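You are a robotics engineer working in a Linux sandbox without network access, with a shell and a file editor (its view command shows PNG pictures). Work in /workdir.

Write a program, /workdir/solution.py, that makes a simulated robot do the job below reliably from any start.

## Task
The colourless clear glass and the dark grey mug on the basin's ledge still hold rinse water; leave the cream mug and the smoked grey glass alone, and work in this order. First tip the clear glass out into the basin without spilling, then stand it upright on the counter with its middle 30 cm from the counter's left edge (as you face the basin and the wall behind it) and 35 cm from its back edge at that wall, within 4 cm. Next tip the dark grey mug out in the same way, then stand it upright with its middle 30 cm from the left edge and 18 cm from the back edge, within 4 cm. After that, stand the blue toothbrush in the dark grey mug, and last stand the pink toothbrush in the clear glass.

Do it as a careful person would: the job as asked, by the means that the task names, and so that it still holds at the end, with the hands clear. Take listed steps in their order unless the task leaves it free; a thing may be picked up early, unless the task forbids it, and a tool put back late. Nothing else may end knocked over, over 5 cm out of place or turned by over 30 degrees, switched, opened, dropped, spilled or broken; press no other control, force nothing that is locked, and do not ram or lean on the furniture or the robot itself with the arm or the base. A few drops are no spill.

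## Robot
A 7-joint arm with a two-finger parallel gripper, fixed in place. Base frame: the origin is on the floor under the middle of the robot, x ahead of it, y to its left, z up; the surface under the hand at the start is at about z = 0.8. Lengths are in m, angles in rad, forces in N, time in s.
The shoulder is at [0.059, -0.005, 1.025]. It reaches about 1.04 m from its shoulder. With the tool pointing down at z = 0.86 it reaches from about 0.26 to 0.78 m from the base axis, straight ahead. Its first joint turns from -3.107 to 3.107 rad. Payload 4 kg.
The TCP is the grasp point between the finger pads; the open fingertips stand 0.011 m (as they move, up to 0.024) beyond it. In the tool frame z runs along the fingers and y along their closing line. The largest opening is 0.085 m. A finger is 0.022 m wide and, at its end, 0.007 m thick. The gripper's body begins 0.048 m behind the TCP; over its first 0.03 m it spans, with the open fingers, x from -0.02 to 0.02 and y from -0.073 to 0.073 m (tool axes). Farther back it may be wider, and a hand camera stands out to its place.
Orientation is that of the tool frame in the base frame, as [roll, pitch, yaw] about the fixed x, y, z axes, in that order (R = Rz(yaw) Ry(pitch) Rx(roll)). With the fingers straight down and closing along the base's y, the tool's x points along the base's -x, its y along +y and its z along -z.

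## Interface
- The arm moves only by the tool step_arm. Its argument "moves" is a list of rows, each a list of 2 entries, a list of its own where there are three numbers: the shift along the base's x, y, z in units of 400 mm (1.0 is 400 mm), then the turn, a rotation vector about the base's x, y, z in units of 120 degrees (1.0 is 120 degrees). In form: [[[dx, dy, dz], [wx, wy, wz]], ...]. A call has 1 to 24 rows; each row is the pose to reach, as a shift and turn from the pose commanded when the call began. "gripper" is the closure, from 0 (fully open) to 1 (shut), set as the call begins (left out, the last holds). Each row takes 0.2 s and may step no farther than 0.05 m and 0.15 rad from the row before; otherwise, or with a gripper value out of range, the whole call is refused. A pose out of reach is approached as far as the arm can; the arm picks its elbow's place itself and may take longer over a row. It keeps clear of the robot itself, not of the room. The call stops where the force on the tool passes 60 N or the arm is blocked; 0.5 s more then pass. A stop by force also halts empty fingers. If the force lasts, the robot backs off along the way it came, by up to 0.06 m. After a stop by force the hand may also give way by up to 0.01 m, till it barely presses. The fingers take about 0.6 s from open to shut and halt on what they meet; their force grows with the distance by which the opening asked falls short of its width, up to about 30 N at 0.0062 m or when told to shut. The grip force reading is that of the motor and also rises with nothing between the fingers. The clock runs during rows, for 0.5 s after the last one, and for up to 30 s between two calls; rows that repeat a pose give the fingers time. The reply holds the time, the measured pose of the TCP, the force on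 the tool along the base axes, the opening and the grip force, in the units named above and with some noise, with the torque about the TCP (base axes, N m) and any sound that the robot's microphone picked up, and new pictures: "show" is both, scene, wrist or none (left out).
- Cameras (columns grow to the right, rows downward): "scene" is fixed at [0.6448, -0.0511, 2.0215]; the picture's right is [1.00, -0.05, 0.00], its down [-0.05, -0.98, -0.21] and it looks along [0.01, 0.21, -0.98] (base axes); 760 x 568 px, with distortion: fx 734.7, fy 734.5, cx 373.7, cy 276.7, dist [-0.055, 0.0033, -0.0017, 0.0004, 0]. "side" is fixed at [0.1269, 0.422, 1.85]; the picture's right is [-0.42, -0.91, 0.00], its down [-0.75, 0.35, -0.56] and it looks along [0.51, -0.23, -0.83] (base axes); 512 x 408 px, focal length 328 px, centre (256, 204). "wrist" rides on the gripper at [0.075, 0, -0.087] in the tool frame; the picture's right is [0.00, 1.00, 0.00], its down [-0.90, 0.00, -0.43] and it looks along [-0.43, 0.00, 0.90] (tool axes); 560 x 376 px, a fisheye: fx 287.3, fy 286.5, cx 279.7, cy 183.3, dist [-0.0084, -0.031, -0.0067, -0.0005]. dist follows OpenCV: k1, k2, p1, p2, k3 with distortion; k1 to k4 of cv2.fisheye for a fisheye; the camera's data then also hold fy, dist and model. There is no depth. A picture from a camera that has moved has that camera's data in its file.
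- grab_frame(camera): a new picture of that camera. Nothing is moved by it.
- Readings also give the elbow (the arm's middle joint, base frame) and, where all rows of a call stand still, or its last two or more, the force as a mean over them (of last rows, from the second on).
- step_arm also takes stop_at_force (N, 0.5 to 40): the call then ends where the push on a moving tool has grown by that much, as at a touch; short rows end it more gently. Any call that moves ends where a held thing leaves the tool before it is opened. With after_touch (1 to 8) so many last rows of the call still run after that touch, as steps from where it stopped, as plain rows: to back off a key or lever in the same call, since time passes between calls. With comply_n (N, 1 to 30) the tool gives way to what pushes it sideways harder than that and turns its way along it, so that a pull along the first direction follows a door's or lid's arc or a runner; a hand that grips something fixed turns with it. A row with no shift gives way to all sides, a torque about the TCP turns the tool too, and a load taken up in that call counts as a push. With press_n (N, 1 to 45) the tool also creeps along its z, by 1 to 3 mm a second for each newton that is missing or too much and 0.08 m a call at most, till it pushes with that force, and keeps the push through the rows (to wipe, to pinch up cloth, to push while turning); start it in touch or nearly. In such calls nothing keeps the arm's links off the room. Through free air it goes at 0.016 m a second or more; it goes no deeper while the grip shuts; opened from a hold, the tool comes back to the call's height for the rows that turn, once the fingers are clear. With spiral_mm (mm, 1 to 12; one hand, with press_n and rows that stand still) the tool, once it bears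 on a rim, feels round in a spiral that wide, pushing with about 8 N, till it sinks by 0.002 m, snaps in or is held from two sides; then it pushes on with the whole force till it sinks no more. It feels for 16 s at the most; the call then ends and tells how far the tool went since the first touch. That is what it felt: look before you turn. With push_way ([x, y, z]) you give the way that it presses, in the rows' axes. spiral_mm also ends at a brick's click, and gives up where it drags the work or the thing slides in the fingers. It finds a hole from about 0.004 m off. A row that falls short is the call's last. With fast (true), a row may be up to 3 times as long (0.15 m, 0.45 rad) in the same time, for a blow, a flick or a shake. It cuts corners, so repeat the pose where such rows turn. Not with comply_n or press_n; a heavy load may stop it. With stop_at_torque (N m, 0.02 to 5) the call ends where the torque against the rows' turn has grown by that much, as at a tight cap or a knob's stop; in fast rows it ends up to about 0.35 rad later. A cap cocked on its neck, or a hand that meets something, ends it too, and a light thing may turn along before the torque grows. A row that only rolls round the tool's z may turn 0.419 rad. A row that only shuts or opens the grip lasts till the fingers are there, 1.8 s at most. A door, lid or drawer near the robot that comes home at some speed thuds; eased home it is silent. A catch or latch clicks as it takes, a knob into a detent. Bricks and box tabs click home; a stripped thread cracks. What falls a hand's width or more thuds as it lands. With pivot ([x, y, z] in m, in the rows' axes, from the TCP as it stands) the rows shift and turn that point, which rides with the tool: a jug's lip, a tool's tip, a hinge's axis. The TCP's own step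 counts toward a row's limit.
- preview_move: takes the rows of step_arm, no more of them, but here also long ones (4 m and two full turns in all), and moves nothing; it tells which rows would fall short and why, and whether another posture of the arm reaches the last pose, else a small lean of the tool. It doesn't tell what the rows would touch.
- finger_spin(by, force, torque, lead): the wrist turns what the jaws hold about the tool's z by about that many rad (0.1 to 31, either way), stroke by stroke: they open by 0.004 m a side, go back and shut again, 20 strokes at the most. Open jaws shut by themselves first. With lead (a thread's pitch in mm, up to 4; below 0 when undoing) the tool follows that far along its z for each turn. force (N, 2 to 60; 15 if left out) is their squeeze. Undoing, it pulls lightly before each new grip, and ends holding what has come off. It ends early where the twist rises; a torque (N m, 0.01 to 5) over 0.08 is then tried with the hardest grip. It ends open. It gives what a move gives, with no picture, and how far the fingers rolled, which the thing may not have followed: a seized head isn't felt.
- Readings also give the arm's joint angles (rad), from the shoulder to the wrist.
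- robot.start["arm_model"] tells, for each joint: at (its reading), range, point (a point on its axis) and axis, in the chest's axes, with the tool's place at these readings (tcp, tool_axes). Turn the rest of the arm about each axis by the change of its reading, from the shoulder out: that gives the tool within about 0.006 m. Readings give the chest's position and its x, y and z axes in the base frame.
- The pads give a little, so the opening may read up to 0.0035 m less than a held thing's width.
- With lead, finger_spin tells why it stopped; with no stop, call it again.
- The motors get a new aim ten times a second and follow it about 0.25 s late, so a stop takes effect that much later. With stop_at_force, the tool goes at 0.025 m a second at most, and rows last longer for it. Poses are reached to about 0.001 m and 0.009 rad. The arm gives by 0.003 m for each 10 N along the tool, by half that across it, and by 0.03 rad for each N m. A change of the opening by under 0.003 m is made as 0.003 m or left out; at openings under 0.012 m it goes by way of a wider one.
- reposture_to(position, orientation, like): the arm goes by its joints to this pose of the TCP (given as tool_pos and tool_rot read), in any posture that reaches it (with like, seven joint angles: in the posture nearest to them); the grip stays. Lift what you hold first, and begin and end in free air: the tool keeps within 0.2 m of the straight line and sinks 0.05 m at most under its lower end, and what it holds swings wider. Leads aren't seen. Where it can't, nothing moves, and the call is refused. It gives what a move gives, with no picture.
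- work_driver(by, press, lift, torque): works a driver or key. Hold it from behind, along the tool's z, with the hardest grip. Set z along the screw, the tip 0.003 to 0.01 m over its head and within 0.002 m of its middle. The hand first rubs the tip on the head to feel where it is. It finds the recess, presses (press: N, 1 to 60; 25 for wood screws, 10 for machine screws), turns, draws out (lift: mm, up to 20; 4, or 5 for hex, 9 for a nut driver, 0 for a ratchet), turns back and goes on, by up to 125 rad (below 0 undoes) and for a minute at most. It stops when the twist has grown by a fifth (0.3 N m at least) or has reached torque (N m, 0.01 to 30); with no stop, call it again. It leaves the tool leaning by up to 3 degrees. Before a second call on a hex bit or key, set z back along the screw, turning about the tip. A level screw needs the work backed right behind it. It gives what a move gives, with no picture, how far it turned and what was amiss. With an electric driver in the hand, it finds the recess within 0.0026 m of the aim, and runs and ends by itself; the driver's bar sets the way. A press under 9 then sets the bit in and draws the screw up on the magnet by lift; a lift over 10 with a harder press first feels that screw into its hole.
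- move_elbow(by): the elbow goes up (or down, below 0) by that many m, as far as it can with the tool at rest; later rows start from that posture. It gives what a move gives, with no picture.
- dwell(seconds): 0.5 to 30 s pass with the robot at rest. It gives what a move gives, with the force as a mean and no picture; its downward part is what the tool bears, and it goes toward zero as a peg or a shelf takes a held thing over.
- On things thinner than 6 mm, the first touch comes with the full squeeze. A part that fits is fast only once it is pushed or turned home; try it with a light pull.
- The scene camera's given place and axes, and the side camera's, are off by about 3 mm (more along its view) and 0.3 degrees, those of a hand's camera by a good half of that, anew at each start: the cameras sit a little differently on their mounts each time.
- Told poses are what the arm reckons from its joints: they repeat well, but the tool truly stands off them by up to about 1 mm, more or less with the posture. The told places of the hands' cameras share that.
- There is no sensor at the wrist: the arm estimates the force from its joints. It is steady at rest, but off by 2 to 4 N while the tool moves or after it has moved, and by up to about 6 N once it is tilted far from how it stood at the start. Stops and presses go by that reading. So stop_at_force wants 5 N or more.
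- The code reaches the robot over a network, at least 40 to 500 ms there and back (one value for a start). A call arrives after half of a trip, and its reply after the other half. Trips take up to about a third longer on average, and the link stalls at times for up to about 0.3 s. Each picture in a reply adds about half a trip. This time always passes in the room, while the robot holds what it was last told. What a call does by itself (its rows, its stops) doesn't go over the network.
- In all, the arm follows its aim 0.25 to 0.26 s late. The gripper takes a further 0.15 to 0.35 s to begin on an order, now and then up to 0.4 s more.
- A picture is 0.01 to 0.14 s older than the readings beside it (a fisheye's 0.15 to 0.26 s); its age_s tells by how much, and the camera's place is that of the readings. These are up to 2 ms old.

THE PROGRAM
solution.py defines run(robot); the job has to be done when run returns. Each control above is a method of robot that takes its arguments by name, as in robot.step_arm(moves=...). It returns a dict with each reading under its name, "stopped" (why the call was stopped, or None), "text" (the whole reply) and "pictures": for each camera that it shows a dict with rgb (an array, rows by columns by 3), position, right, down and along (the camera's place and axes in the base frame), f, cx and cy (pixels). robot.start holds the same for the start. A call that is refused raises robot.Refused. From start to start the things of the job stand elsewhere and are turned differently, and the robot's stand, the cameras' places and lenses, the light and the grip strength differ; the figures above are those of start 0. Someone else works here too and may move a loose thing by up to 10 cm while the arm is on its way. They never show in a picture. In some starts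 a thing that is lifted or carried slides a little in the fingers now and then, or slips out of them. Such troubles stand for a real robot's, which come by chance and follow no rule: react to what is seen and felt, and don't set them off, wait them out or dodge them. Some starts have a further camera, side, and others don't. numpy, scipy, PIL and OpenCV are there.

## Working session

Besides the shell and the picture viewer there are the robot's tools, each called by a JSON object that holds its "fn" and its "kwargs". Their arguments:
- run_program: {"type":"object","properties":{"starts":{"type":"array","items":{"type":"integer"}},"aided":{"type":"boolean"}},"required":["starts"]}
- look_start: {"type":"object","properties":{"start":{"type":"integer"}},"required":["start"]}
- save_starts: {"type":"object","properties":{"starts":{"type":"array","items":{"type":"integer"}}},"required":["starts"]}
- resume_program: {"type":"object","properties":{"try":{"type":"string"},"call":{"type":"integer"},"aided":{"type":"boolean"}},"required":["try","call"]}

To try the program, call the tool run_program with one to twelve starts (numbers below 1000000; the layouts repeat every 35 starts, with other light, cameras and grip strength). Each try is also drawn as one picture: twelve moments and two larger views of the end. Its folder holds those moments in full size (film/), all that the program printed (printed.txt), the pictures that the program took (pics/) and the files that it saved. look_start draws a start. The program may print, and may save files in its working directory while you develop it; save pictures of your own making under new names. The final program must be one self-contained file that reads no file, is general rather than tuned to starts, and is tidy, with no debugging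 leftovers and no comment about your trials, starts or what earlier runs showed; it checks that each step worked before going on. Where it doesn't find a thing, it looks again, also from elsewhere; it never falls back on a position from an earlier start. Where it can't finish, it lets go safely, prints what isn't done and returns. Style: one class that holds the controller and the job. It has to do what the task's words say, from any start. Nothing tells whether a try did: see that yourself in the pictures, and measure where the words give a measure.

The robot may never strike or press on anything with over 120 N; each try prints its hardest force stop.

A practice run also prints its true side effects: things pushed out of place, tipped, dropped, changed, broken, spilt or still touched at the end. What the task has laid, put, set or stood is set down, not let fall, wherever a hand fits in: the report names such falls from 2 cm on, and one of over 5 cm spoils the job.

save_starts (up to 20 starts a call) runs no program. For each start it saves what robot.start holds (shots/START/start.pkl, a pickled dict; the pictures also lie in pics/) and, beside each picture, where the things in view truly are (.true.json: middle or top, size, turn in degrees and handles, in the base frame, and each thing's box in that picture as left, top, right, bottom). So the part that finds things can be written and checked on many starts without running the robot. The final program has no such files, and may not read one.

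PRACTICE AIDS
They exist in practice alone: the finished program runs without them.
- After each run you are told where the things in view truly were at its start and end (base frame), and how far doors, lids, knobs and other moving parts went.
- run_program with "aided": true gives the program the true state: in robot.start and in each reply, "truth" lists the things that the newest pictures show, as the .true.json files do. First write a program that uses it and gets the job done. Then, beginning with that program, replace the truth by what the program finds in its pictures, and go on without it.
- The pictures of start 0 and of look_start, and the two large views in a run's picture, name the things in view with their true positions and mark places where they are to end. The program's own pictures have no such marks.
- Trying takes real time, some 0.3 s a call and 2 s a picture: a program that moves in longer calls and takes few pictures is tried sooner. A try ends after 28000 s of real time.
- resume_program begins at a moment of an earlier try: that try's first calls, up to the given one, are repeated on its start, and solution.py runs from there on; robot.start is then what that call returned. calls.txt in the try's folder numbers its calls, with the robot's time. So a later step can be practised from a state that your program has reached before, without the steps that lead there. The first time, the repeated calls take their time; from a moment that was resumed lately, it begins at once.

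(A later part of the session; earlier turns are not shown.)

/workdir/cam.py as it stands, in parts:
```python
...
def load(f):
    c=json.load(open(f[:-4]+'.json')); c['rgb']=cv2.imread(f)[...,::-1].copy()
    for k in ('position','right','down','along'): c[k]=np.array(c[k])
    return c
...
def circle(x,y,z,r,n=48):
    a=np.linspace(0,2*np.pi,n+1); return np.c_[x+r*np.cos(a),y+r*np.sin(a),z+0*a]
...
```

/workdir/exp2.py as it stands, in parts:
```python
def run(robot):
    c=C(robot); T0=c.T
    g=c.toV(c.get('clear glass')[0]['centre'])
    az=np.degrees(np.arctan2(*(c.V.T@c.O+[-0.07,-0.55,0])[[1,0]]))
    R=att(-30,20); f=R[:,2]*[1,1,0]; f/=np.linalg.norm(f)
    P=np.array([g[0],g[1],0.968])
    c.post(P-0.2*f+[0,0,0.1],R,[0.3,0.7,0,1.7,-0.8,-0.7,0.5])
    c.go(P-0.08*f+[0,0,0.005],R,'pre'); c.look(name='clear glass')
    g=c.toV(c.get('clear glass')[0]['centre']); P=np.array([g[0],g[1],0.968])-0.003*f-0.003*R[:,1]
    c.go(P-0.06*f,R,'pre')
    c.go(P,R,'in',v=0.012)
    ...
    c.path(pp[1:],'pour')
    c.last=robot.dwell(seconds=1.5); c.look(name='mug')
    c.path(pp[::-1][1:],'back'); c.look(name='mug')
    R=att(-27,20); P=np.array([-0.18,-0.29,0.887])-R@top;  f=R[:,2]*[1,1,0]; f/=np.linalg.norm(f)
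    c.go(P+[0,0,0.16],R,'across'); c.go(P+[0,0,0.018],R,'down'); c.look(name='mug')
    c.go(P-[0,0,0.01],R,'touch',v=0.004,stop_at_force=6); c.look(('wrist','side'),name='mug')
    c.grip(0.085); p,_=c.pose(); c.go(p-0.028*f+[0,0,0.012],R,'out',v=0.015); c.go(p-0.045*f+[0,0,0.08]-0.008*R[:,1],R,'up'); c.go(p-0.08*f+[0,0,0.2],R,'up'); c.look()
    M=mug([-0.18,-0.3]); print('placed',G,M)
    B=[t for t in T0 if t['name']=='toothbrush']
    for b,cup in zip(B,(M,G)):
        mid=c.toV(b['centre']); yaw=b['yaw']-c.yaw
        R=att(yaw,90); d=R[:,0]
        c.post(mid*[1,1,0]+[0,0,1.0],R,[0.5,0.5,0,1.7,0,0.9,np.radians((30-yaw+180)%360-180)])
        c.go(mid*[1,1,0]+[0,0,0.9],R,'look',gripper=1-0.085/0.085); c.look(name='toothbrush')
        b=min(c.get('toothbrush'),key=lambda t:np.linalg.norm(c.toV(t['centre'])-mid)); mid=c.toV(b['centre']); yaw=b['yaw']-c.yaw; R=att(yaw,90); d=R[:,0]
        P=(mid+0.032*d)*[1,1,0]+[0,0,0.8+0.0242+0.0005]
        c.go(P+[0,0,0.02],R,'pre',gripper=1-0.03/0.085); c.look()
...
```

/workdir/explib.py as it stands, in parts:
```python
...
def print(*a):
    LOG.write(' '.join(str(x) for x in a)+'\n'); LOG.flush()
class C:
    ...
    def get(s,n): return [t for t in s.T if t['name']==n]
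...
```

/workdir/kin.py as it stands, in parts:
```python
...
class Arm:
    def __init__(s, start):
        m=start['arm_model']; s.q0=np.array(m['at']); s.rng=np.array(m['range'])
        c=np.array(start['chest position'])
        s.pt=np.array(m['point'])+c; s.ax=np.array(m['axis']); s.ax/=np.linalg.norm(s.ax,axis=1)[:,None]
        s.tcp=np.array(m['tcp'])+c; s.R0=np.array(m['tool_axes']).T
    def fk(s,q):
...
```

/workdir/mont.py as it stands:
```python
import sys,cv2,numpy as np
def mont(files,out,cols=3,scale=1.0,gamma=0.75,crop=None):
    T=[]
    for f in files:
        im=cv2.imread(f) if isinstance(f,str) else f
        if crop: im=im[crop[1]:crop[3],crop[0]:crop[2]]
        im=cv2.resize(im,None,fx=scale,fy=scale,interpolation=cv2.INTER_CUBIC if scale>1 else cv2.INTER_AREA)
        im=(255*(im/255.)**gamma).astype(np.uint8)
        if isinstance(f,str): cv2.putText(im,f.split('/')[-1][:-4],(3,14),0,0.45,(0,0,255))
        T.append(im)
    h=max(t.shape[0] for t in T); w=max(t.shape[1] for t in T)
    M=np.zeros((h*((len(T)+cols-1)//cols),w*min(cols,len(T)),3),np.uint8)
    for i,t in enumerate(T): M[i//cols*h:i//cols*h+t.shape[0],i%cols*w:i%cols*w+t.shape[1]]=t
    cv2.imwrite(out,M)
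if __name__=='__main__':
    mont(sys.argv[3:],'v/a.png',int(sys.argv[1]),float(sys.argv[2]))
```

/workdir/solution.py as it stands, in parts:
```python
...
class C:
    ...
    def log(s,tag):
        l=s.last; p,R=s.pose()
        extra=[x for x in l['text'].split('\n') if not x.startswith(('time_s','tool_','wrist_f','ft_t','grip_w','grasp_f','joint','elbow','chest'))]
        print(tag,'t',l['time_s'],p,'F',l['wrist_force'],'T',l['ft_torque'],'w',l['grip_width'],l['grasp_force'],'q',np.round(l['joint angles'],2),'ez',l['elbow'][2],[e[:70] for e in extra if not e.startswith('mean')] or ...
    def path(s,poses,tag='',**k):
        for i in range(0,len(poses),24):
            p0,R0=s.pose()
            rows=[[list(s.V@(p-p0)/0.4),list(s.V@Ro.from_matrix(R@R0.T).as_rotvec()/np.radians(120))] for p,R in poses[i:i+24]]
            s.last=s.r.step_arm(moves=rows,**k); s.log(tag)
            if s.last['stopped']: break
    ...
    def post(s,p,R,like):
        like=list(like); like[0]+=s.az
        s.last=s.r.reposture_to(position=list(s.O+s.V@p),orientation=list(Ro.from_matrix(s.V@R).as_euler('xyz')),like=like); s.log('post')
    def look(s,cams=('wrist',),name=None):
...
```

View /workdir/v/a.png

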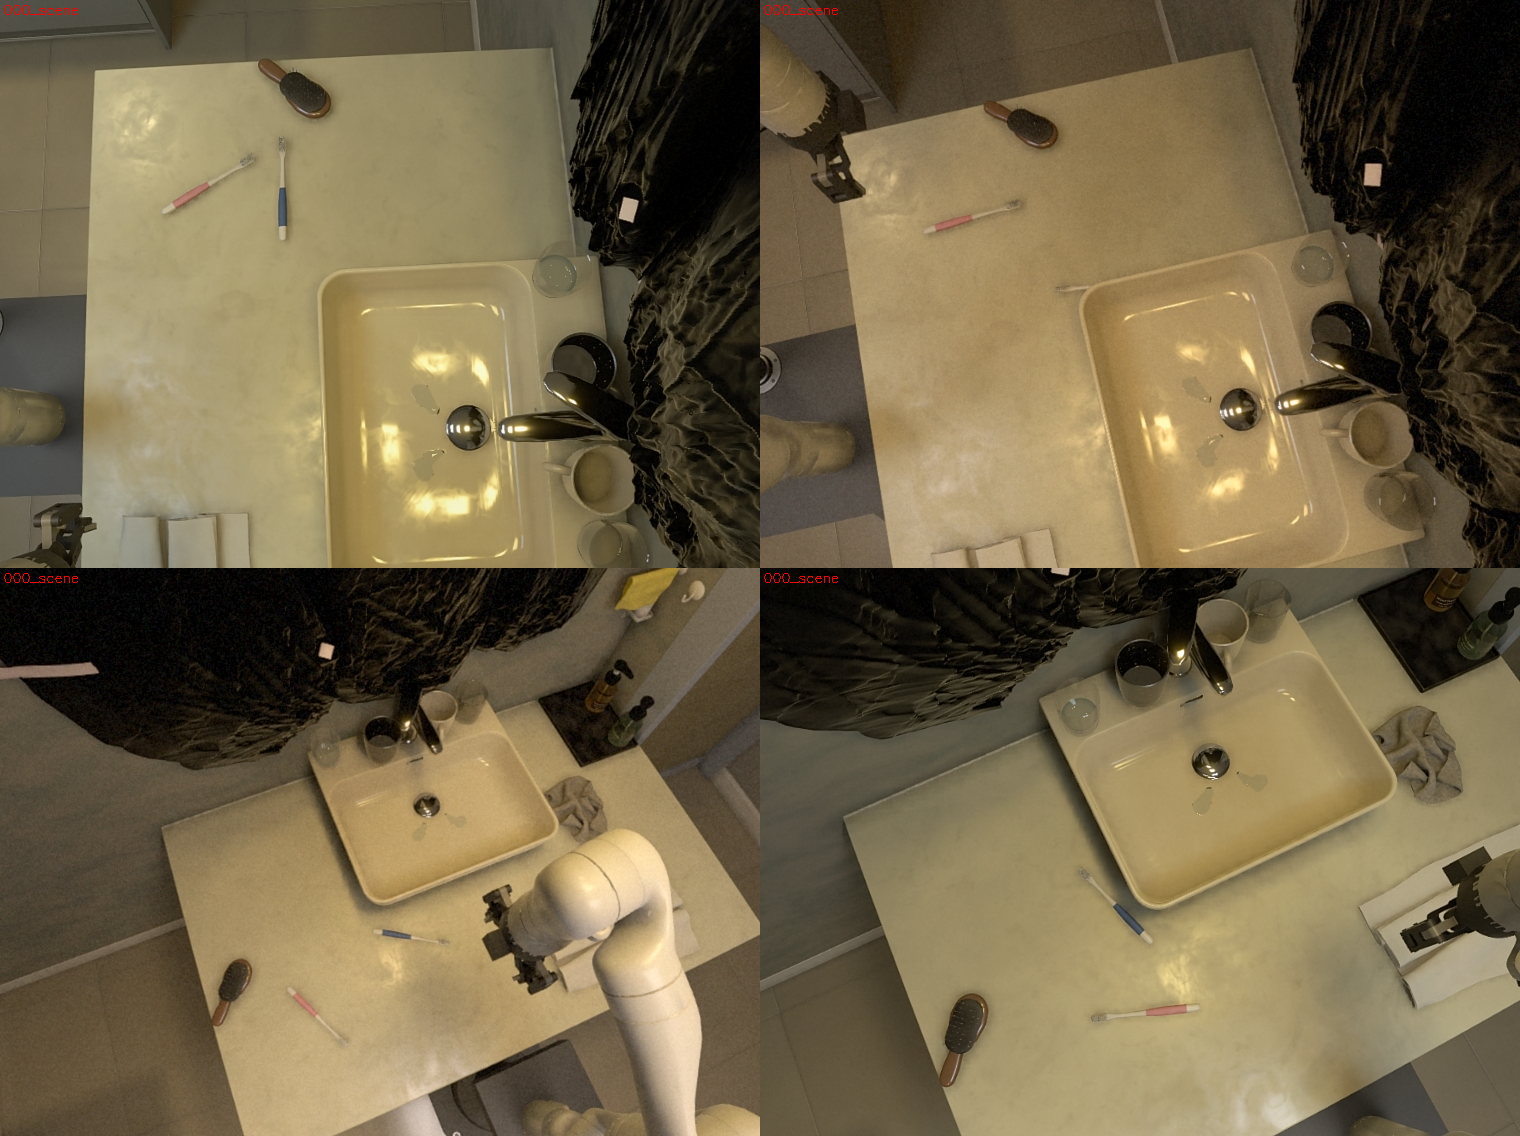

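```bash
cd /workdir; cat > data.py <<'E'
import pickle, json, glob, numpy as np
from scipy.spatial.transform import Rotation as Ro
def start(n): return pickle.load(open(f'shots/{n}/start.pkl','rb'))
def things(n):
    out=[]
    for f in sorted(glob.glob(f'shots/{n}/pics/*.true.json')):
        for t in json.load(open(f))['things']:
            if not any(o['name']==t['name'] and o.get('centre')==t.get('centre') for o in out): out.append(t)
    return out
def frame(T):
    b=[t for t in T if t['name']=='basin'][0]; yaw=(b['yaw']+90+180)%360-180
    V=Ro.from_euler('z',yaw,degrees=True).as_matrix()
    return yaw,V,np.array([b['centre'][0],b['centre'][1],0])+V@[0.219,0.67,0]
E
cat > lay.py <<'E'
import numpy as np, cv2
from data import *
from mont import mont
ims=[]
for n in range(35):
    T=things(n); yaw,V,O=frame(T); im=np.full((270,240,3),255,np.uint8); S=290
    px=lambda p:(int(10-p[1]*S),int(5-p[0]*S))
    cv2.rectangle(im,px((0,0)),px((-0.84,-1.2)),(0,0,0)); cv2.rectangle(im,px((0,-0.418)),px((-0.437,-0.922)),(0,0,0))
    cv2.circle(im,px((-0.35,-0.3)),11,(0,160,0)); cv2.circle(im,px((-0.18,-0.3)),13,(0,160,0)); cv2.circle(im,px((-0.474,-0.057)),12,(0,60,100),-1)
    s=''
    for t in T:
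        if t['name']=='clear glass': c=V.T@(t['centre']-O); cv2.circle(im,px(c),11,(160,160,0))
    for t,col in zip([t for t in T if t['name']=='toothbrush'],((255,0,0),(150,100,255))):
        c=V.T@(t['centre']-O); a=np.radians(t['yaw']-yaw); d=np.array([np.cos(a),np.sin(a),0])
        cv2.line(im,px(c-0.095*d),px(c+0.095*d),col,3); cv2.circle(im,px(c+0.085*d),4,(0,0,0),-1); s+=' (%.3f,%.3f) %4d'%(c[0],c[1],(t['yaw']-yaw+180)%360-180)
    r=V.T@(-O); print(n,s,np.round(r[:2],2))
    cv2.putText(im,str(n),(150,60),0,0.8,(0,0,255)); ims.append(im)
mont(ims,'v/a.png',7,1.0,1.0)
E
python3 lay.py
```

```text
0  (-0.499,-0.246)   89 (-0.628,-0.232)   30 [-1.   -0.62]
1  (-0.397,-0.360)  179 (-0.598,-0.379)  -23 [-1.   -0.57]
2  (-0.503,-0.403)  178 (-0.624,-0.228)  -23 [-1.   -0.67]
3  (-0.376,-0.393)   18 (-0.569,-0.361)   70 [-1.   -0.62]
4  (-0.551,-0.402) -151 (-0.586,-0.213)  153 [-1.   -0.57]
5  (-0.552,-0.547)   75 (-0.639,-0.253)  131 [-1.   -0.57]
6  (-0.441,-0.397)    1 (-0.602,-0.245)   -3 [-1.   -0.57]
7  (-0.525,-0.407)   -3 (-0.599,-0.272)   72 [-1.   -0.57]
8  (-0.527,-0.469) -103 (-0.621,-0.371) -103 [-1.   -0.57]
9  (-0.554,-0.404)   77 (-0.604,-0.219)    9 [-1.   -0.62]
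10  (-0.569,-0.407) -166 (-0.626,-0.219)   43 [-1.05 -0.22]
11  (-0.556,-0.512)    4 (-0.580,-0.290)    0 [-1.   -0.67]
12  (-0.518,-0.425)  -37 (-0.639,-0.310)  101 [-1.   -0.62]
13  (-0.503,-0.403)    5 (-0.598,-0.313) -144 [-1.   -0.57]
14  (-0.497,-0.375) -147 (-0.625,-0.329)   95 [-1.   -0.67]
15  (-0.474,-0.397) -168 (-0.642,-0.403)   87 [-1.05 -0.32]
16  (-0.510,-0.496) -121 (-0.596,-0.225) -154 [-1.   -0.67]
17  (-0.383,-0.403)  173 (-0.597,-0.221)    4 [-1.   -0.57]
18  (-0.512,-0.460)  -10 (-0.601,-0.295)  105 [-1.   -0.57]
19  (-0.575,-0.422)  -95 (-0.580,-0.290)    0 [-1.   -0.57]
20  (-0.544,-0.512)  -65 (-0.600,-0.258)    7 [-1.   -0.57]
21  (-0.512,-0.390)   16 (-0.607,-0.274) -180 [-1.   -0.62]
22  (-0.518,-0.519)  -38 (-0.624,-0.306)  -89 [-1.   -0.62]
23  (-0.534,-0.499)  -22 (-0.601,-0.273) -174 [-1.   -0.62]
24  (-0.514,-0.477)  -94 (-0.599,-0.255)   20 [-1.   -0.57]
25  (-0.462,-0.471) -108 (-0.586,-0.329)  -91 [-1.   -0.57]
26  (-0.511,-0.406)   56 (-0.589,-0.218)   20 [-1.   -0.57]
27  (-0.483,-0.397)    8 (-0.600,-0.314) -160 [-1.   -0.57]
28  (-0.557,-0.353)   -3 (-0.580,-0.290)    0 [-1.   -0.67]
29  (-0.525,-0.444) -110 (-0.580,-0.290)    0 [-1.   -0.57]
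30  (-0.542,-0.499) -162 (-0.608,-0.231)  150 [-1.   -0.57]
31  (-0.521,-0.388)   96 (-0.584,-0.252) -179 [-1.05 -0.32]
32  (-0.517,-0.455)  -70 (-0.638,-0.224) -166 [-1.   -0.57]
33  (-0.508,-0.462)    8 (-0.611,-0.301)   26 [-1.   -0.57]
34  (-0.547,-0.367)   69 (-0.641,-0.417)  -96 [-1.   -0.62]
```

View /workdir/v/a.png

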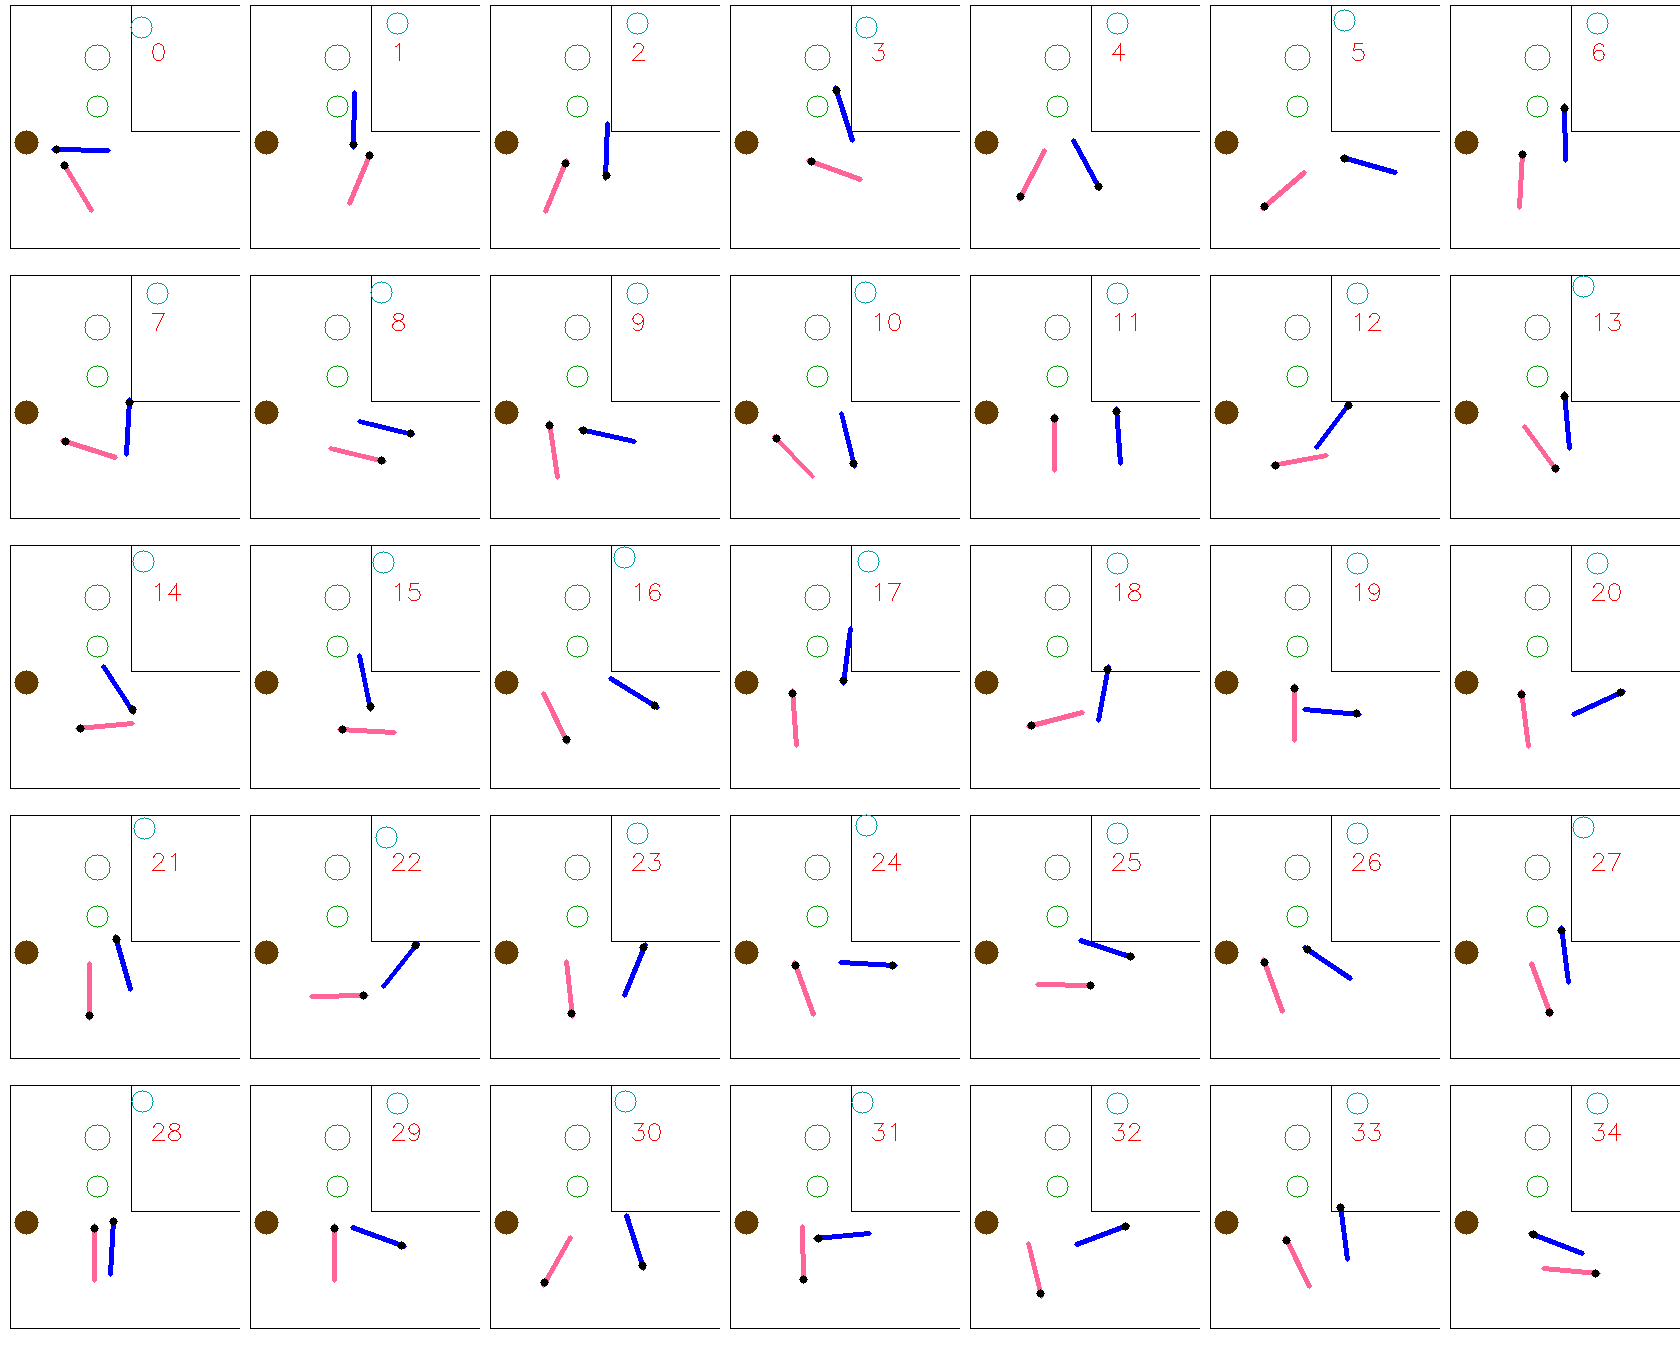

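```bash
cd /workdir; d=runs/006_start5/pics; python3 mont.py 3 1.0 $d/070_wrist.png $d/076_wrist.png $d/078_wrist.png $d/082_wrist.png $d/084_wrist.png $d/088_wrist.png $d/112_wrist.png $d/114_wrist.png $d/125_wrist.png; python3 - <<'E'
from data import *
for n in range(35):
    s=start(n); print(n,np.round(s['joint angles'],2),np.round(s['tool_pos'],2),np.round(s['tool_rot'],2),np.round(s['elbow'],2))
E
```

```text
0 [-0.13  0.04  0.5   1.25 -0.02  1.85 -2.52] [ 0.33 -0.18  1.22] [-3.14  0.    3.14] [ 0.08 -0.01  1.45]
1 [ 2.17 -0.31  1.36  1.37  0.31  1.83  2.41] [0.36 0.11 1.2 ] [ 3.14  0.   -3.14] [ 0.14 -0.1   1.43]
2 [ 0.3   0.03 -0.04  1.34  0.    1.77  2.8 ] [0.36 0.11 1.2 ] [3.14 0.   3.14] [ 0.07 -0.    1.45]
3 [ 0.03  0.02  0.33  1.35 -0.    1.77 -2.84] [ 0.37 -0.09  1.2 ] [-3.14  0.    3.14] [ 0.07 -0.01  1.44]
4 [ 1.08  0.09  0.01  1.28 -0.    1.78  2.07] [0.22 0.3  1.2 ] [ 3.14  0.   -3.14] [0.08 0.03 1.44]
5 [ 0.83  0.27  0.03  1.05 -0.01  1.82  2.34] [0.35 0.3  1.2 ] [3.14 0.   3.14] [0.14 0.08 1.43]
6 [ 0.04  0.02  0.33  1.35 -0.    1.77 -2.85] [ 0.37 -0.09  1.2 ] [-3.14  0.   -3.14] [ 0.07 -0.01  1.44]
7 [ 1.05  0.08  0.01  1.28 -0.    1.78  2.1 ] [0.23 0.3  1.2 ] [ 3.14 -0.   -3.14] [0.08 0.03 1.44]
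8 [ 0.11  0.01  0.3   1.35 -0.    1.77 -2.96] [ 0.37 -0.05  1.2 ] [-3.14  0.    3.14] [ 0.07 -0.    1.44]
9 [ 1.92 -0.39  1.29  1.27  0.41  1.96  2.66] [ 0.38 -0.    1.23] [3.14 0.   3.14] [ 0.12 -0.14  1.42]
10 [-0.08  0.03  0.46  1.34 -0.01  1.78 -2.61] [ 0.34 -0.16  1.2 ] [-3.14  0.    3.14] [ 0.07 -0.01  1.45]
11 [ 0.22  0.03  0.47  1.26 -0.01  1.85 -2.89] [ 0.37 -0.07  1.22] [3.14 0.   3.14] [ 0.08 -0.    1.45]
12 [ 1.87 -0.28  1.36  1.38  0.28  1.82  2.7 ] [0.37 0.04 1.2 ] [3.14 0.   3.14] [ 0.1  -0.1   1.43]
13 [ 0.91  0.09  0.12  1.11 -0.    1.94  2.35] [0.29 0.24 1.25] [-3.13  0.   -3.14] [0.09 0.03 1.44]
14 [ 1.82 -0.48  1.2   1.37  0.48  1.91  2.66] [ 0.37 -0.04  1.2 ] [-3.14  0.    3.14] [ 0.12 -0.18  1.4 ]
15 [ 1.89 -0.48  1.2   1.37  0.48  1.91  2.59] [ 0.38 -0.02  1.2 ] [-3.14  0.    3.14] [ 0.13 -0.18  1.4 ]
16 [-1.21  0.17  0.27  0.99 -0.05  1.98 -1.68] [ 0.12 -0.36  1.25] [ 3.14 -0.    3.14] [ 0.08 -0.07  1.44]
17 [ 0.86  0.27  0.03  1.04 -0.01  1.82  2.31] [0.34 0.31 1.2 ] [ 3.14  0.   -3.14] [0.14 0.08 1.43]
18 [-0.14  0.04  0.5   1.24 -0.03  1.86 -2.51] [ 0.33 -0.18  1.22] [3.14 0.   3.14] [ 0.08 -0.01  1.44]
19 [ 1.85 -0.27  1.37  1.38  0.27  1.81  2.72] [0.37 0.03 1.2 ] [-3.14  0.   -3.14] [ 0.1  -0.1   1.43]
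20 [ 0.35  0.03 -0.01  1.34  0.    1.77  2.78] [0.36 0.11 1.2 ] [-3.14  0.   -3.14] [ 0.07 -0.    1.44]
21 [-0.48  0.09  0.23  1.08 -0.02  1.97 -2.44] [ 0.32 -0.2   1.26] [ 3.14  0.   -3.14] [ 0.09 -0.02  1.44]
22 [ 1.81 -0.49  1.2   1.37  0.49  1.92  2.66] [ 0.37 -0.04  1.2 ] [3.14 0.   3.14] [ 0.12 -0.19  1.4 ]
23 [-0.06  0.02  0.3   1.35 -0.    1.77 -2.78] [ 0.36 -0.11  1.2 ] [-3.14  0.    3.14] [ 0.07 -0.01  1.44]
24 [ 0.32  0.06  0.78  1.15 -0.05  1.95 -2.7 ] [ 0.36 -0.12  1.25] [ 3.14 -0.    3.14] [0.09 0.   1.44]
25 [0.2  0.02 0.   1.35 0.   1.78 2.95] [0.37 0.06 1.2 ] [-3.14 -0.   -3.14] [ 0.07 -0.    1.44]
26 [-2.05 -0.44 -1.26  1.32 -0.45  1.92 -2.49] [ 0.38 -0.01  1.2 ] [ 3.14  0.   -3.14] [0.14 0.17 1.4 ]
27 [ 0.72  0.09 -0.01  1.1   0.    1.95  2.41] [0.3  0.22 1.25] [-3.14  0.   -3.14] [0.09 0.02 1.44]
28 [ 2.06 -0.56  1.14  1.37  0.55  1.97  2.39] [0.38 0.01 1.2 ] [-3.14  0.    3.14] [ 0.17 -0.19  1.38]
29 [ 0.42  0.08 -0.08  1.1   0.01  1.96  2.66] [0.34 0.15 1.25] [ 3.14  0.   -3.14] [0.09 0.01 1.44]
30 [-0.64  0.26  0.11  1.07 -0.03  1.82 -2.41] [ 0.37 -0.27  1.2 ] [3.14 0.   3.14] [ 0.14 -0.07  1.43]
31 [ 1.95 -0.41  1.29  1.22  0.44  2.01  2.65] [ 0.38 -0.01  1.24] [-3.14  0.    3.14] [ 0.13 -0.15  1.41]
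32 [ 0.05  0.02  0.45  1.35 -0.01  1.78 -2.75] [ 0.36 -0.12  1.2 ] [-3.14  0.    3.14] [ 0.07 -0.    1.44]
33 [-0.16  0.04  0.54  1.34 -0.02  1.78 -2.45] [ 0.32 -0.2   1.2 ] [-3.14  0.   -3.14] [ 0.08 -0.01  1.45]
34 [ 0.04  0.02  0.45  1.35 -0.01  1.77 -2.74] [ 0.36 -0.12  1.2 ] [ 3.14  0.   -3.14] [ 0.07 -0.01  1.44]
```

View /workdir/v/a.png

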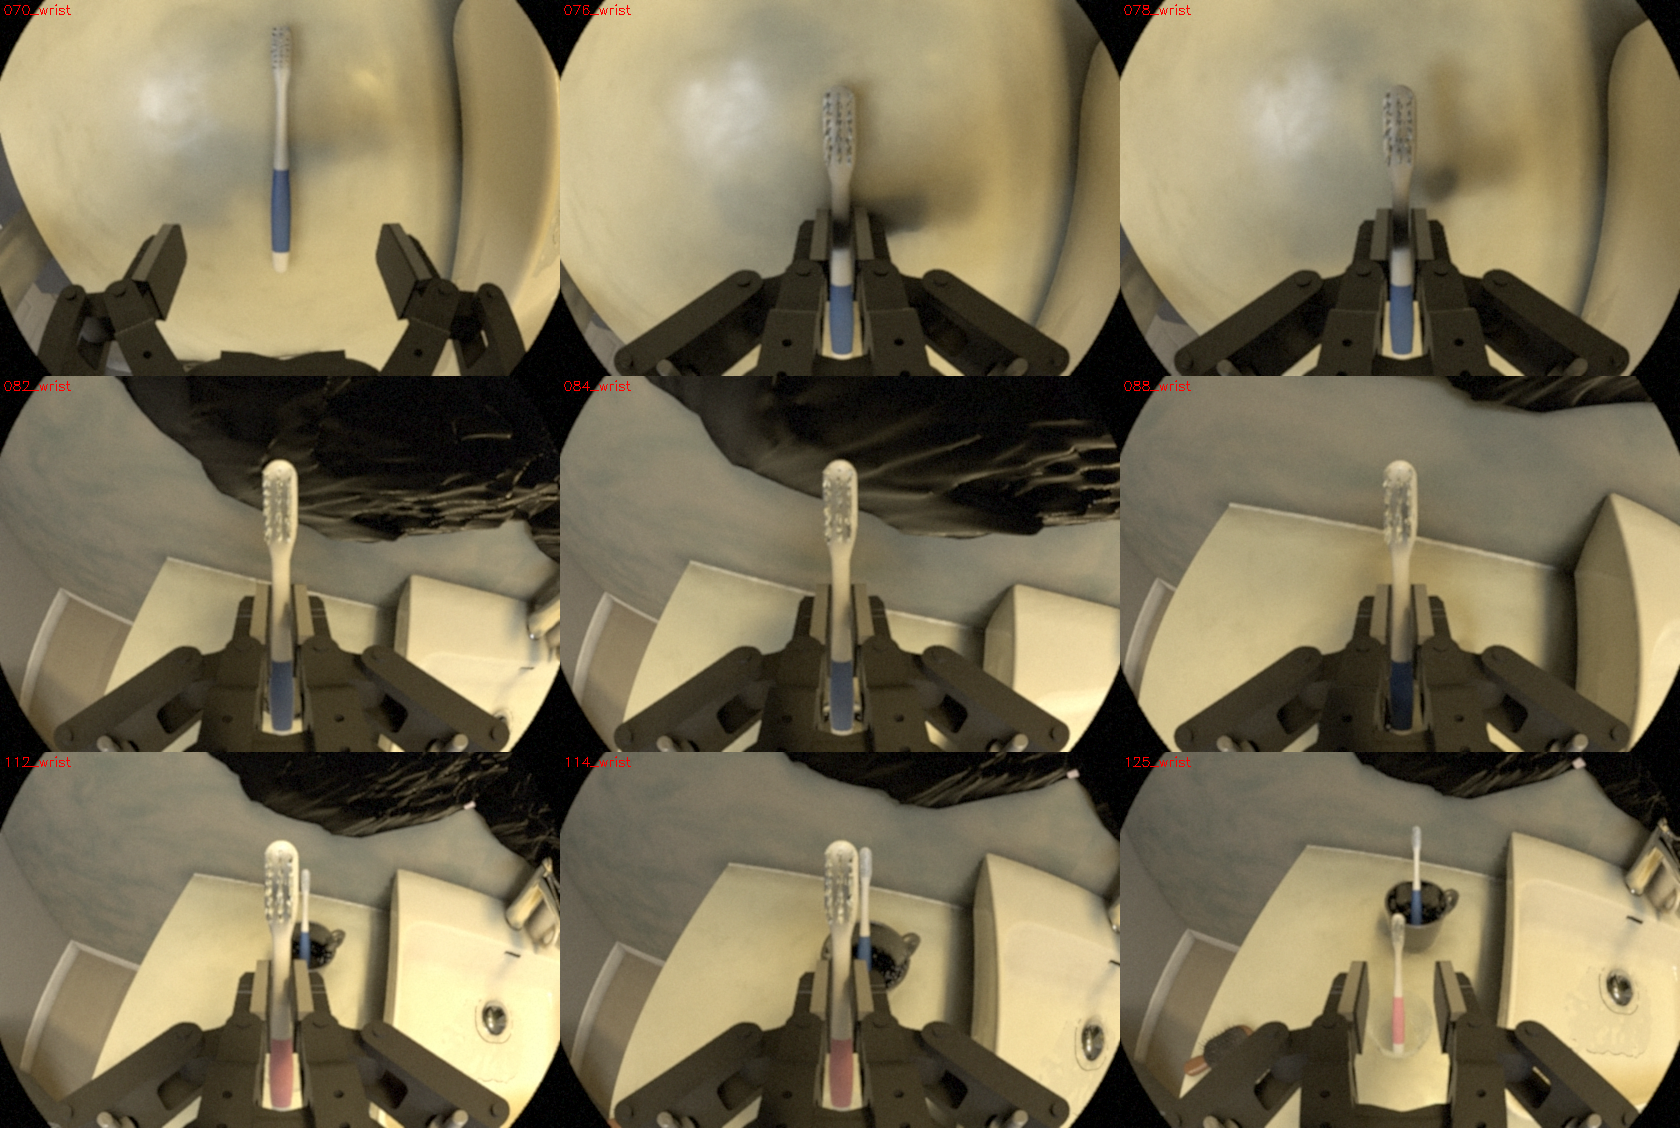

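```bash
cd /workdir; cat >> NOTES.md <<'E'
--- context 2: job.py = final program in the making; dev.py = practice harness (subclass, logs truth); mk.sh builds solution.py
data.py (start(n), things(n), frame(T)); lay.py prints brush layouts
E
cat > job.py <<'E'
"""Tip the clear glass and the dark mug out into the basin, stand them on the counter, and put
the blue toothbrush into the mug and the pink one into the glass.

Everything is planned in the vanity's frame: its origin is on the floor under the counter's back
left corner, x points at the wall, y to the left and z up. A pose is (position, rotation matrix).
"""
import itertools

import cv2
import numpy as np
from scipy.optimize import least_squares, minimize
from scipy.spatial.transform import Rotation

UP = np.array([0.0, 0.0, 1.0])

# The furniture.
COUNTER, LEDGE = 0.8, 0.922
COUNTER_FRONT, LEDGE_FRONT = -0.84, -0.115
BASIN_FRONT, BASIN_LEFT, BASIN_RIGHT, BASIN_CORNER = -0.437, -0.418, -0.922, 0.045
DRAIN, DRAIN_RADIUS = np.array([-0.21, -0.67, 0.845]), 0.033
TAP = [((-0.05, -0.675, 0.92), (-0.05, -0.675, 1.08), 0.026),
       ((-0.05, -0.675, 1.05), (-0.185, -0.675, 1.055), 0.02),
       ((-0.05, -0.675, 1.095), (-0.125, -0.622, 1.1), 0.018)]
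POUR_SPOT = np.array([-0.27, -0.57])

# The cups: outer radius by height, where they go, and the height and pitch of the grip.
CUPS = {
    "clear glass": dict(heights=(0, 0.085), radii=(0.029, 0.0375), goal=(-0.35, -0.30),
                        grip=0.046, pitch=20),
    "dark grey mug": dict(heights=(0, 0.018, 0.032, 0.058, 0.087),
                          radii=(0.033, 0.0385, 0.04, 0.043, 0.045), goal=(-0.18, -0.30),
                          grip=0.022, pitch=24),
}
CUP_FLOOR = 0.008

# A toothbrush, measured from its middle toward its head.
BRUSH_END, SLEEVE, NECK, BRUSH_RADIUS = 0.095, (-0.071, 0.001), (0.018, 0.058), 0.0045
HOMES = {"blue toothbrush": "dark grey mug", "pink toothbrush": "clear glass"}

OPEN, NARROW = 0.085, 0.028
WRIST_BEHIND, ARM_REACH = 0.31, 0.722


def unit(vector):
    return vector / np.linalg.norm(vector, axis=-1, keepdims=True)


def turn(axis, degrees):
    return cv2.Rodrigues(np.asarray(axis, float) * np.radians(degrees))[0]


def level(heading):
    return turn(UP, heading)[:, 0]


def attitude(heading, pitch, roll=0):
    """The tool pointing along a heading and pitched down (degrees), with its camera on top."""
    ahead = np.array([[0, 0, 1.0], [0, -1, 0], [1, 0, 0]])
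    return turn(UP, heading) @ turn((0, 1, 0), pitch) @ ahead @ turn(UP, roll)


def segment_distance(points, first, last):
    span = np.subtract(last, first)
    share = np.clip((points - first) @ span / (span @ span), 0, 1)
    return np.linalg.norm(points - first - share[..., None] * span, axis=-1)


def prism_distance(beside, above):
    """Signed distance from an upright solid, given the distances from its side and its top."""
    outside = np.hypot(np.maximum(beside, 0), np.maximum(above, 0))
    return outside + np.minimum(np.maximum(beside, above), 0)


class Job:
    def __init__(self, robot):
        self.robot = robot
        self.state = robot.start
        self.origin, self.axes = np.zeros(3), np.eye(3)
        self.cups = {}       # name: middle of the foot
        self.brushes = {}    # name: (middle, direction toward the head)
        self.held = None     # name of what is in the fingers
        self.load = None     # a held brush's (middle, direction), or a held cup's foot and axis, in the tool frame
        model = robot.start["arm_model"]
        chest = np.array(robot.start["chest position"])
        self.joints_at = np.array(model["at"])
        self.joint_range = np.array(model["range"])
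        self.joint_points = np.array(model["point"]) + chest
        self.joint_axes = unit(np.array(model["axis"]))
        self.tool_at = np.array(model["tcp"]) + chest, np.array(model["tool_axes"]).T

    # ------------------------------------------------------------------ kinematics

    def local(self, point):
        return (np.asarray(point) - self.origin) @ self.axes

    def pose(self):
        rotation = Rotation.from_euler("xyz", self.state["tool_rot"]).as_matrix()
        return self.local(self.state["tool_pos"]), self.axes.T @ rotation

    def bearing(self, point):
        """The heading from the robot's base to a point."""
        x, y, _ = point - self.local(np.zeros(3))
        return np.degrees(np.arctan2(y, x))

    def spare_reach(self, pose):
        wrist = pose[0] - WRIST_BEHIND * pose[1][:, 2]
        return ARM_REACH - np.linalg.norm(wrist - self.local(self.joint_points[1]))

    def forward(self, joints):
        """The tool's pose, and each joint's point and axis, at these joint angles."""
        rotation, shift = self.axes.T, self.local(np.zeros(3))
        points, axes = [], []
        for point, axis, change in zip(self.joint_points, self.joint_axes, joints - self.joints_at):
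            points.append(rotation @ point + shift)
            axes.append(rotation @ axis)
            rotation = rotation @ cv2.Rodrigues(axis * change)[0]
            shift = points[-1] - rotation @ point
        pose = rotation @ self.tool_at[0] + shift, rotation @ self.tool_at[1]
        return pose, np.array(points), np.array(axes)

    def inverse(self, pose, joints):
        """Joint angles near the given ones that reach the pose with the elbow up, or None."""
        low, high = self.joint_range.T + np.array([[0.12], [-0.12]])
        for count in range(70):
            (position, rotation), points, axes = self.forward(joints)
            twist = Rotation.from_matrix(pose[1] @ rotation.T).as_rotvec()
            error = np.r_[pose[0] - position, 0.3 * twist]
            if count > 20 and np.linalg.norm(error) < 5e-4:
                return joints
            jacobian = np.vstack([np.cross(axes, position - points).T, 0.3 * axes.T])
            pull = -0.3 * joints * (0, 0, 1, 0, 0, 0, 0) * (count < 15)
            step = pull + jacobian.T @ np.linalg.solve(
                jacobian @ jacobian.T + 1e-4 * np.eye(6), error - jacobian @ pull)
            joints = np.clip(joints + step / max(1, np.abs(step).max() / 0.4), low, high)
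        return None

    def postures(self, pose):
        """The postures that reach a pose, the handiest first."""
        now = np.array(self.state["joint angles"])
        x, y, _ = self.origin + self.axes @ (pose[0] - WRIST_BEHIND * pose[1][:, 2])
        seeds = [np.array([np.arctan2(y, x), 0.5, 0, 1.6, 0, bend, roll])
                 for bend in (-0.8, 0.8) for roll in (-2.2, 0, 2.2)]
        found = [self.inverse(pose, seed) for seed in seeds]
        found = [joints for joints in found if joints is not None and abs(joints[2]) < 1]
        return sorted(found, key=lambda joints: 0.1 * np.abs(joints - now).max()
                      + abs(joints[2]) + abs(joints[4]))

    # ------------------------------------------------------------------ room to move

    @staticmethod
    def fingertip(opening):
        """How far the fingertips stand beyond the TCP."""
        return np.sqrt(0.0575 ** 2 - (0.037 - (OPEN - opening) / 2) ** 2) - 0.033

    def hand_balls(self, opening):
        """Balls (x, y, z, radius) in the tool frame that cover the hand and a held brush."""
        gap, tip, share = opening / 2, self.fingertip(opening), opening / OPEN
        knuckle = (0.007, 0.057 + 0.009 * share, -0.064 - 0.022 * share, 0.007)
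        elbow = (0.007, gap + 0.024, tip - 0.053, 0.007)
        quarter = np.vstack([
            np.linspace((0.0075, gap + 0.0035, tip - 0.0035, 0.004),
                        (0.0075, gap + 0.0035, tip - 0.034, 0.004), 5),
            np.linspace((0.007, gap + 0.01, tip - 0.041, 0.007), elbow, 3),
            np.linspace(elbow, knuckle, 4),
            np.linspace(knuckle, (0.007, 0.035, -0.1, 0.01), 3),
            np.linspace((0.013, gap + 0.005, tip - 0.048, 0.007), (0.013, 0.013, -0.078, 0.007), 3)])
        balls = [quarter * (x, y, 1, 1) for x in (-1, 1) for y in (-1, 1)]
        balls += [np.linspace((0, 0, -0.1, 0.038), (0, 0, -0.24, 0.04), 7),
                  np.linspace((0, 0, -0.27, 0.048), (0, 0, -0.33, 0.05), 3),
                  [(-0.042, y, z, 0.013) for y in (-0.007, 0.007) for z in (-0.093, -0.11)],
                  [(0.08, 0, -0.098, 0.02)],
                  np.linspace((0.058, -0.03, -0.151, 0.021), (0.058, 0.03, -0.151, 0.021), 4)]
        if self.held in HOMES:
            middle, direction = self.load
            along = np.linspace(-BRUSH_END, BRUSH_END, 13)[:, None]
            balls.append(np.c_[middle + along * direction, np.full(13, 0.007)])
        return np.vstack(balls)

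    def room_distance(self, points, without=None):
        """Distance from the wall, basin, tap, cups and brushes, leaving out the named thing."""
        x, y, z = np.moveaxis(points, -1, 0)
        distances = [-x - np.interp(z, (0.97, 1.05), (0, 0.04))]
        front = BASIN_FRONT + BASIN_CORNER - x
        side = np.maximum(y - BASIN_LEFT, BASIN_RIGHT - y) + BASIN_CORNER
        taper = np.interp(z, (COUNTER, LEDGE), (0.018, 0))
        distances.append(prism_distance(prism_distance(front, side) - BASIN_CORNER + taper, z - LEDGE))
        distances += [segment_distance(points, first, last) - radius for first, last, radius in TAP]
        for name, foot in self.cups.items():
            if name not in (without, self.held):
                cup = CUPS[name]
                radius = np.interp(z - foot[2], cup["heights"], cup["radii"])
                distances.append(prism_distance(np.hypot(x - foot[0], y - foot[1]) - radius,
                                                z - foot[2] - cup["heights"][-1]))
        for name, (middle, direction) in self.brushes.items():
            if name not in (without, self.held):
                ends = middle - BRUSH_END * direction, middle + BRUSH_END * direction
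                distances.append(segment_distance(points, *ends) - 0.009)
        return np.min(distances, axis=0)

    def clearance(self, poses, opening, without=None, counter=False):
        """The hand's least distance from the room over these poses."""
        balls = self.hand_balls(opening)
        points = np.array([position + balls[:, :3] @ rotation.T for position, rotation in poses])
        distance = self.room_distance(points, without)
        if counter:
            distance = np.minimum(distance, points[..., 2] - COUNTER)
        return (distance - balls[:, 3]).min()

    # ------------------------------------------------------------------ moving

    def command(self, control, **arguments):
        self.state = getattr(self.robot, control)(**arguments)
        return not self.state["stopped"]

    def opening(self):
        return float(np.clip(self.state["grip_width"], 0, OPEN))

    def grip(self, opening):
        self.command("step_arm", moves=[[[0, 0, 0], [0, 0, 0]]], gripper=1 - opening / OPEN)

    def arrived(self, pose):
        position, rotation = self.pose()
        angle = Rotation.from_matrix(pose[1] @ rotation.T).magnitude()
        return np.linalg.norm(pose[0] - position) < 0.006 and angle < 0.06

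    @staticmethod
    def line(start, end, stride, twist=0.09):
        """Evenly spaced poses from just after start to end."""
        shift = end[0] - start[0]
        spin = Rotation.from_matrix(end[1] @ start[1].T).as_rotvec()
        count = int(max(np.linalg.norm(shift) / stride, np.linalg.norm(spin) / twist)) + 1
        return [(start[0] + share * shift, cv2.Rodrigues(share * spin)[0] @ start[1])
                for share in np.arange(1, count + 1) / count]

    def follow(self, poses, **options):
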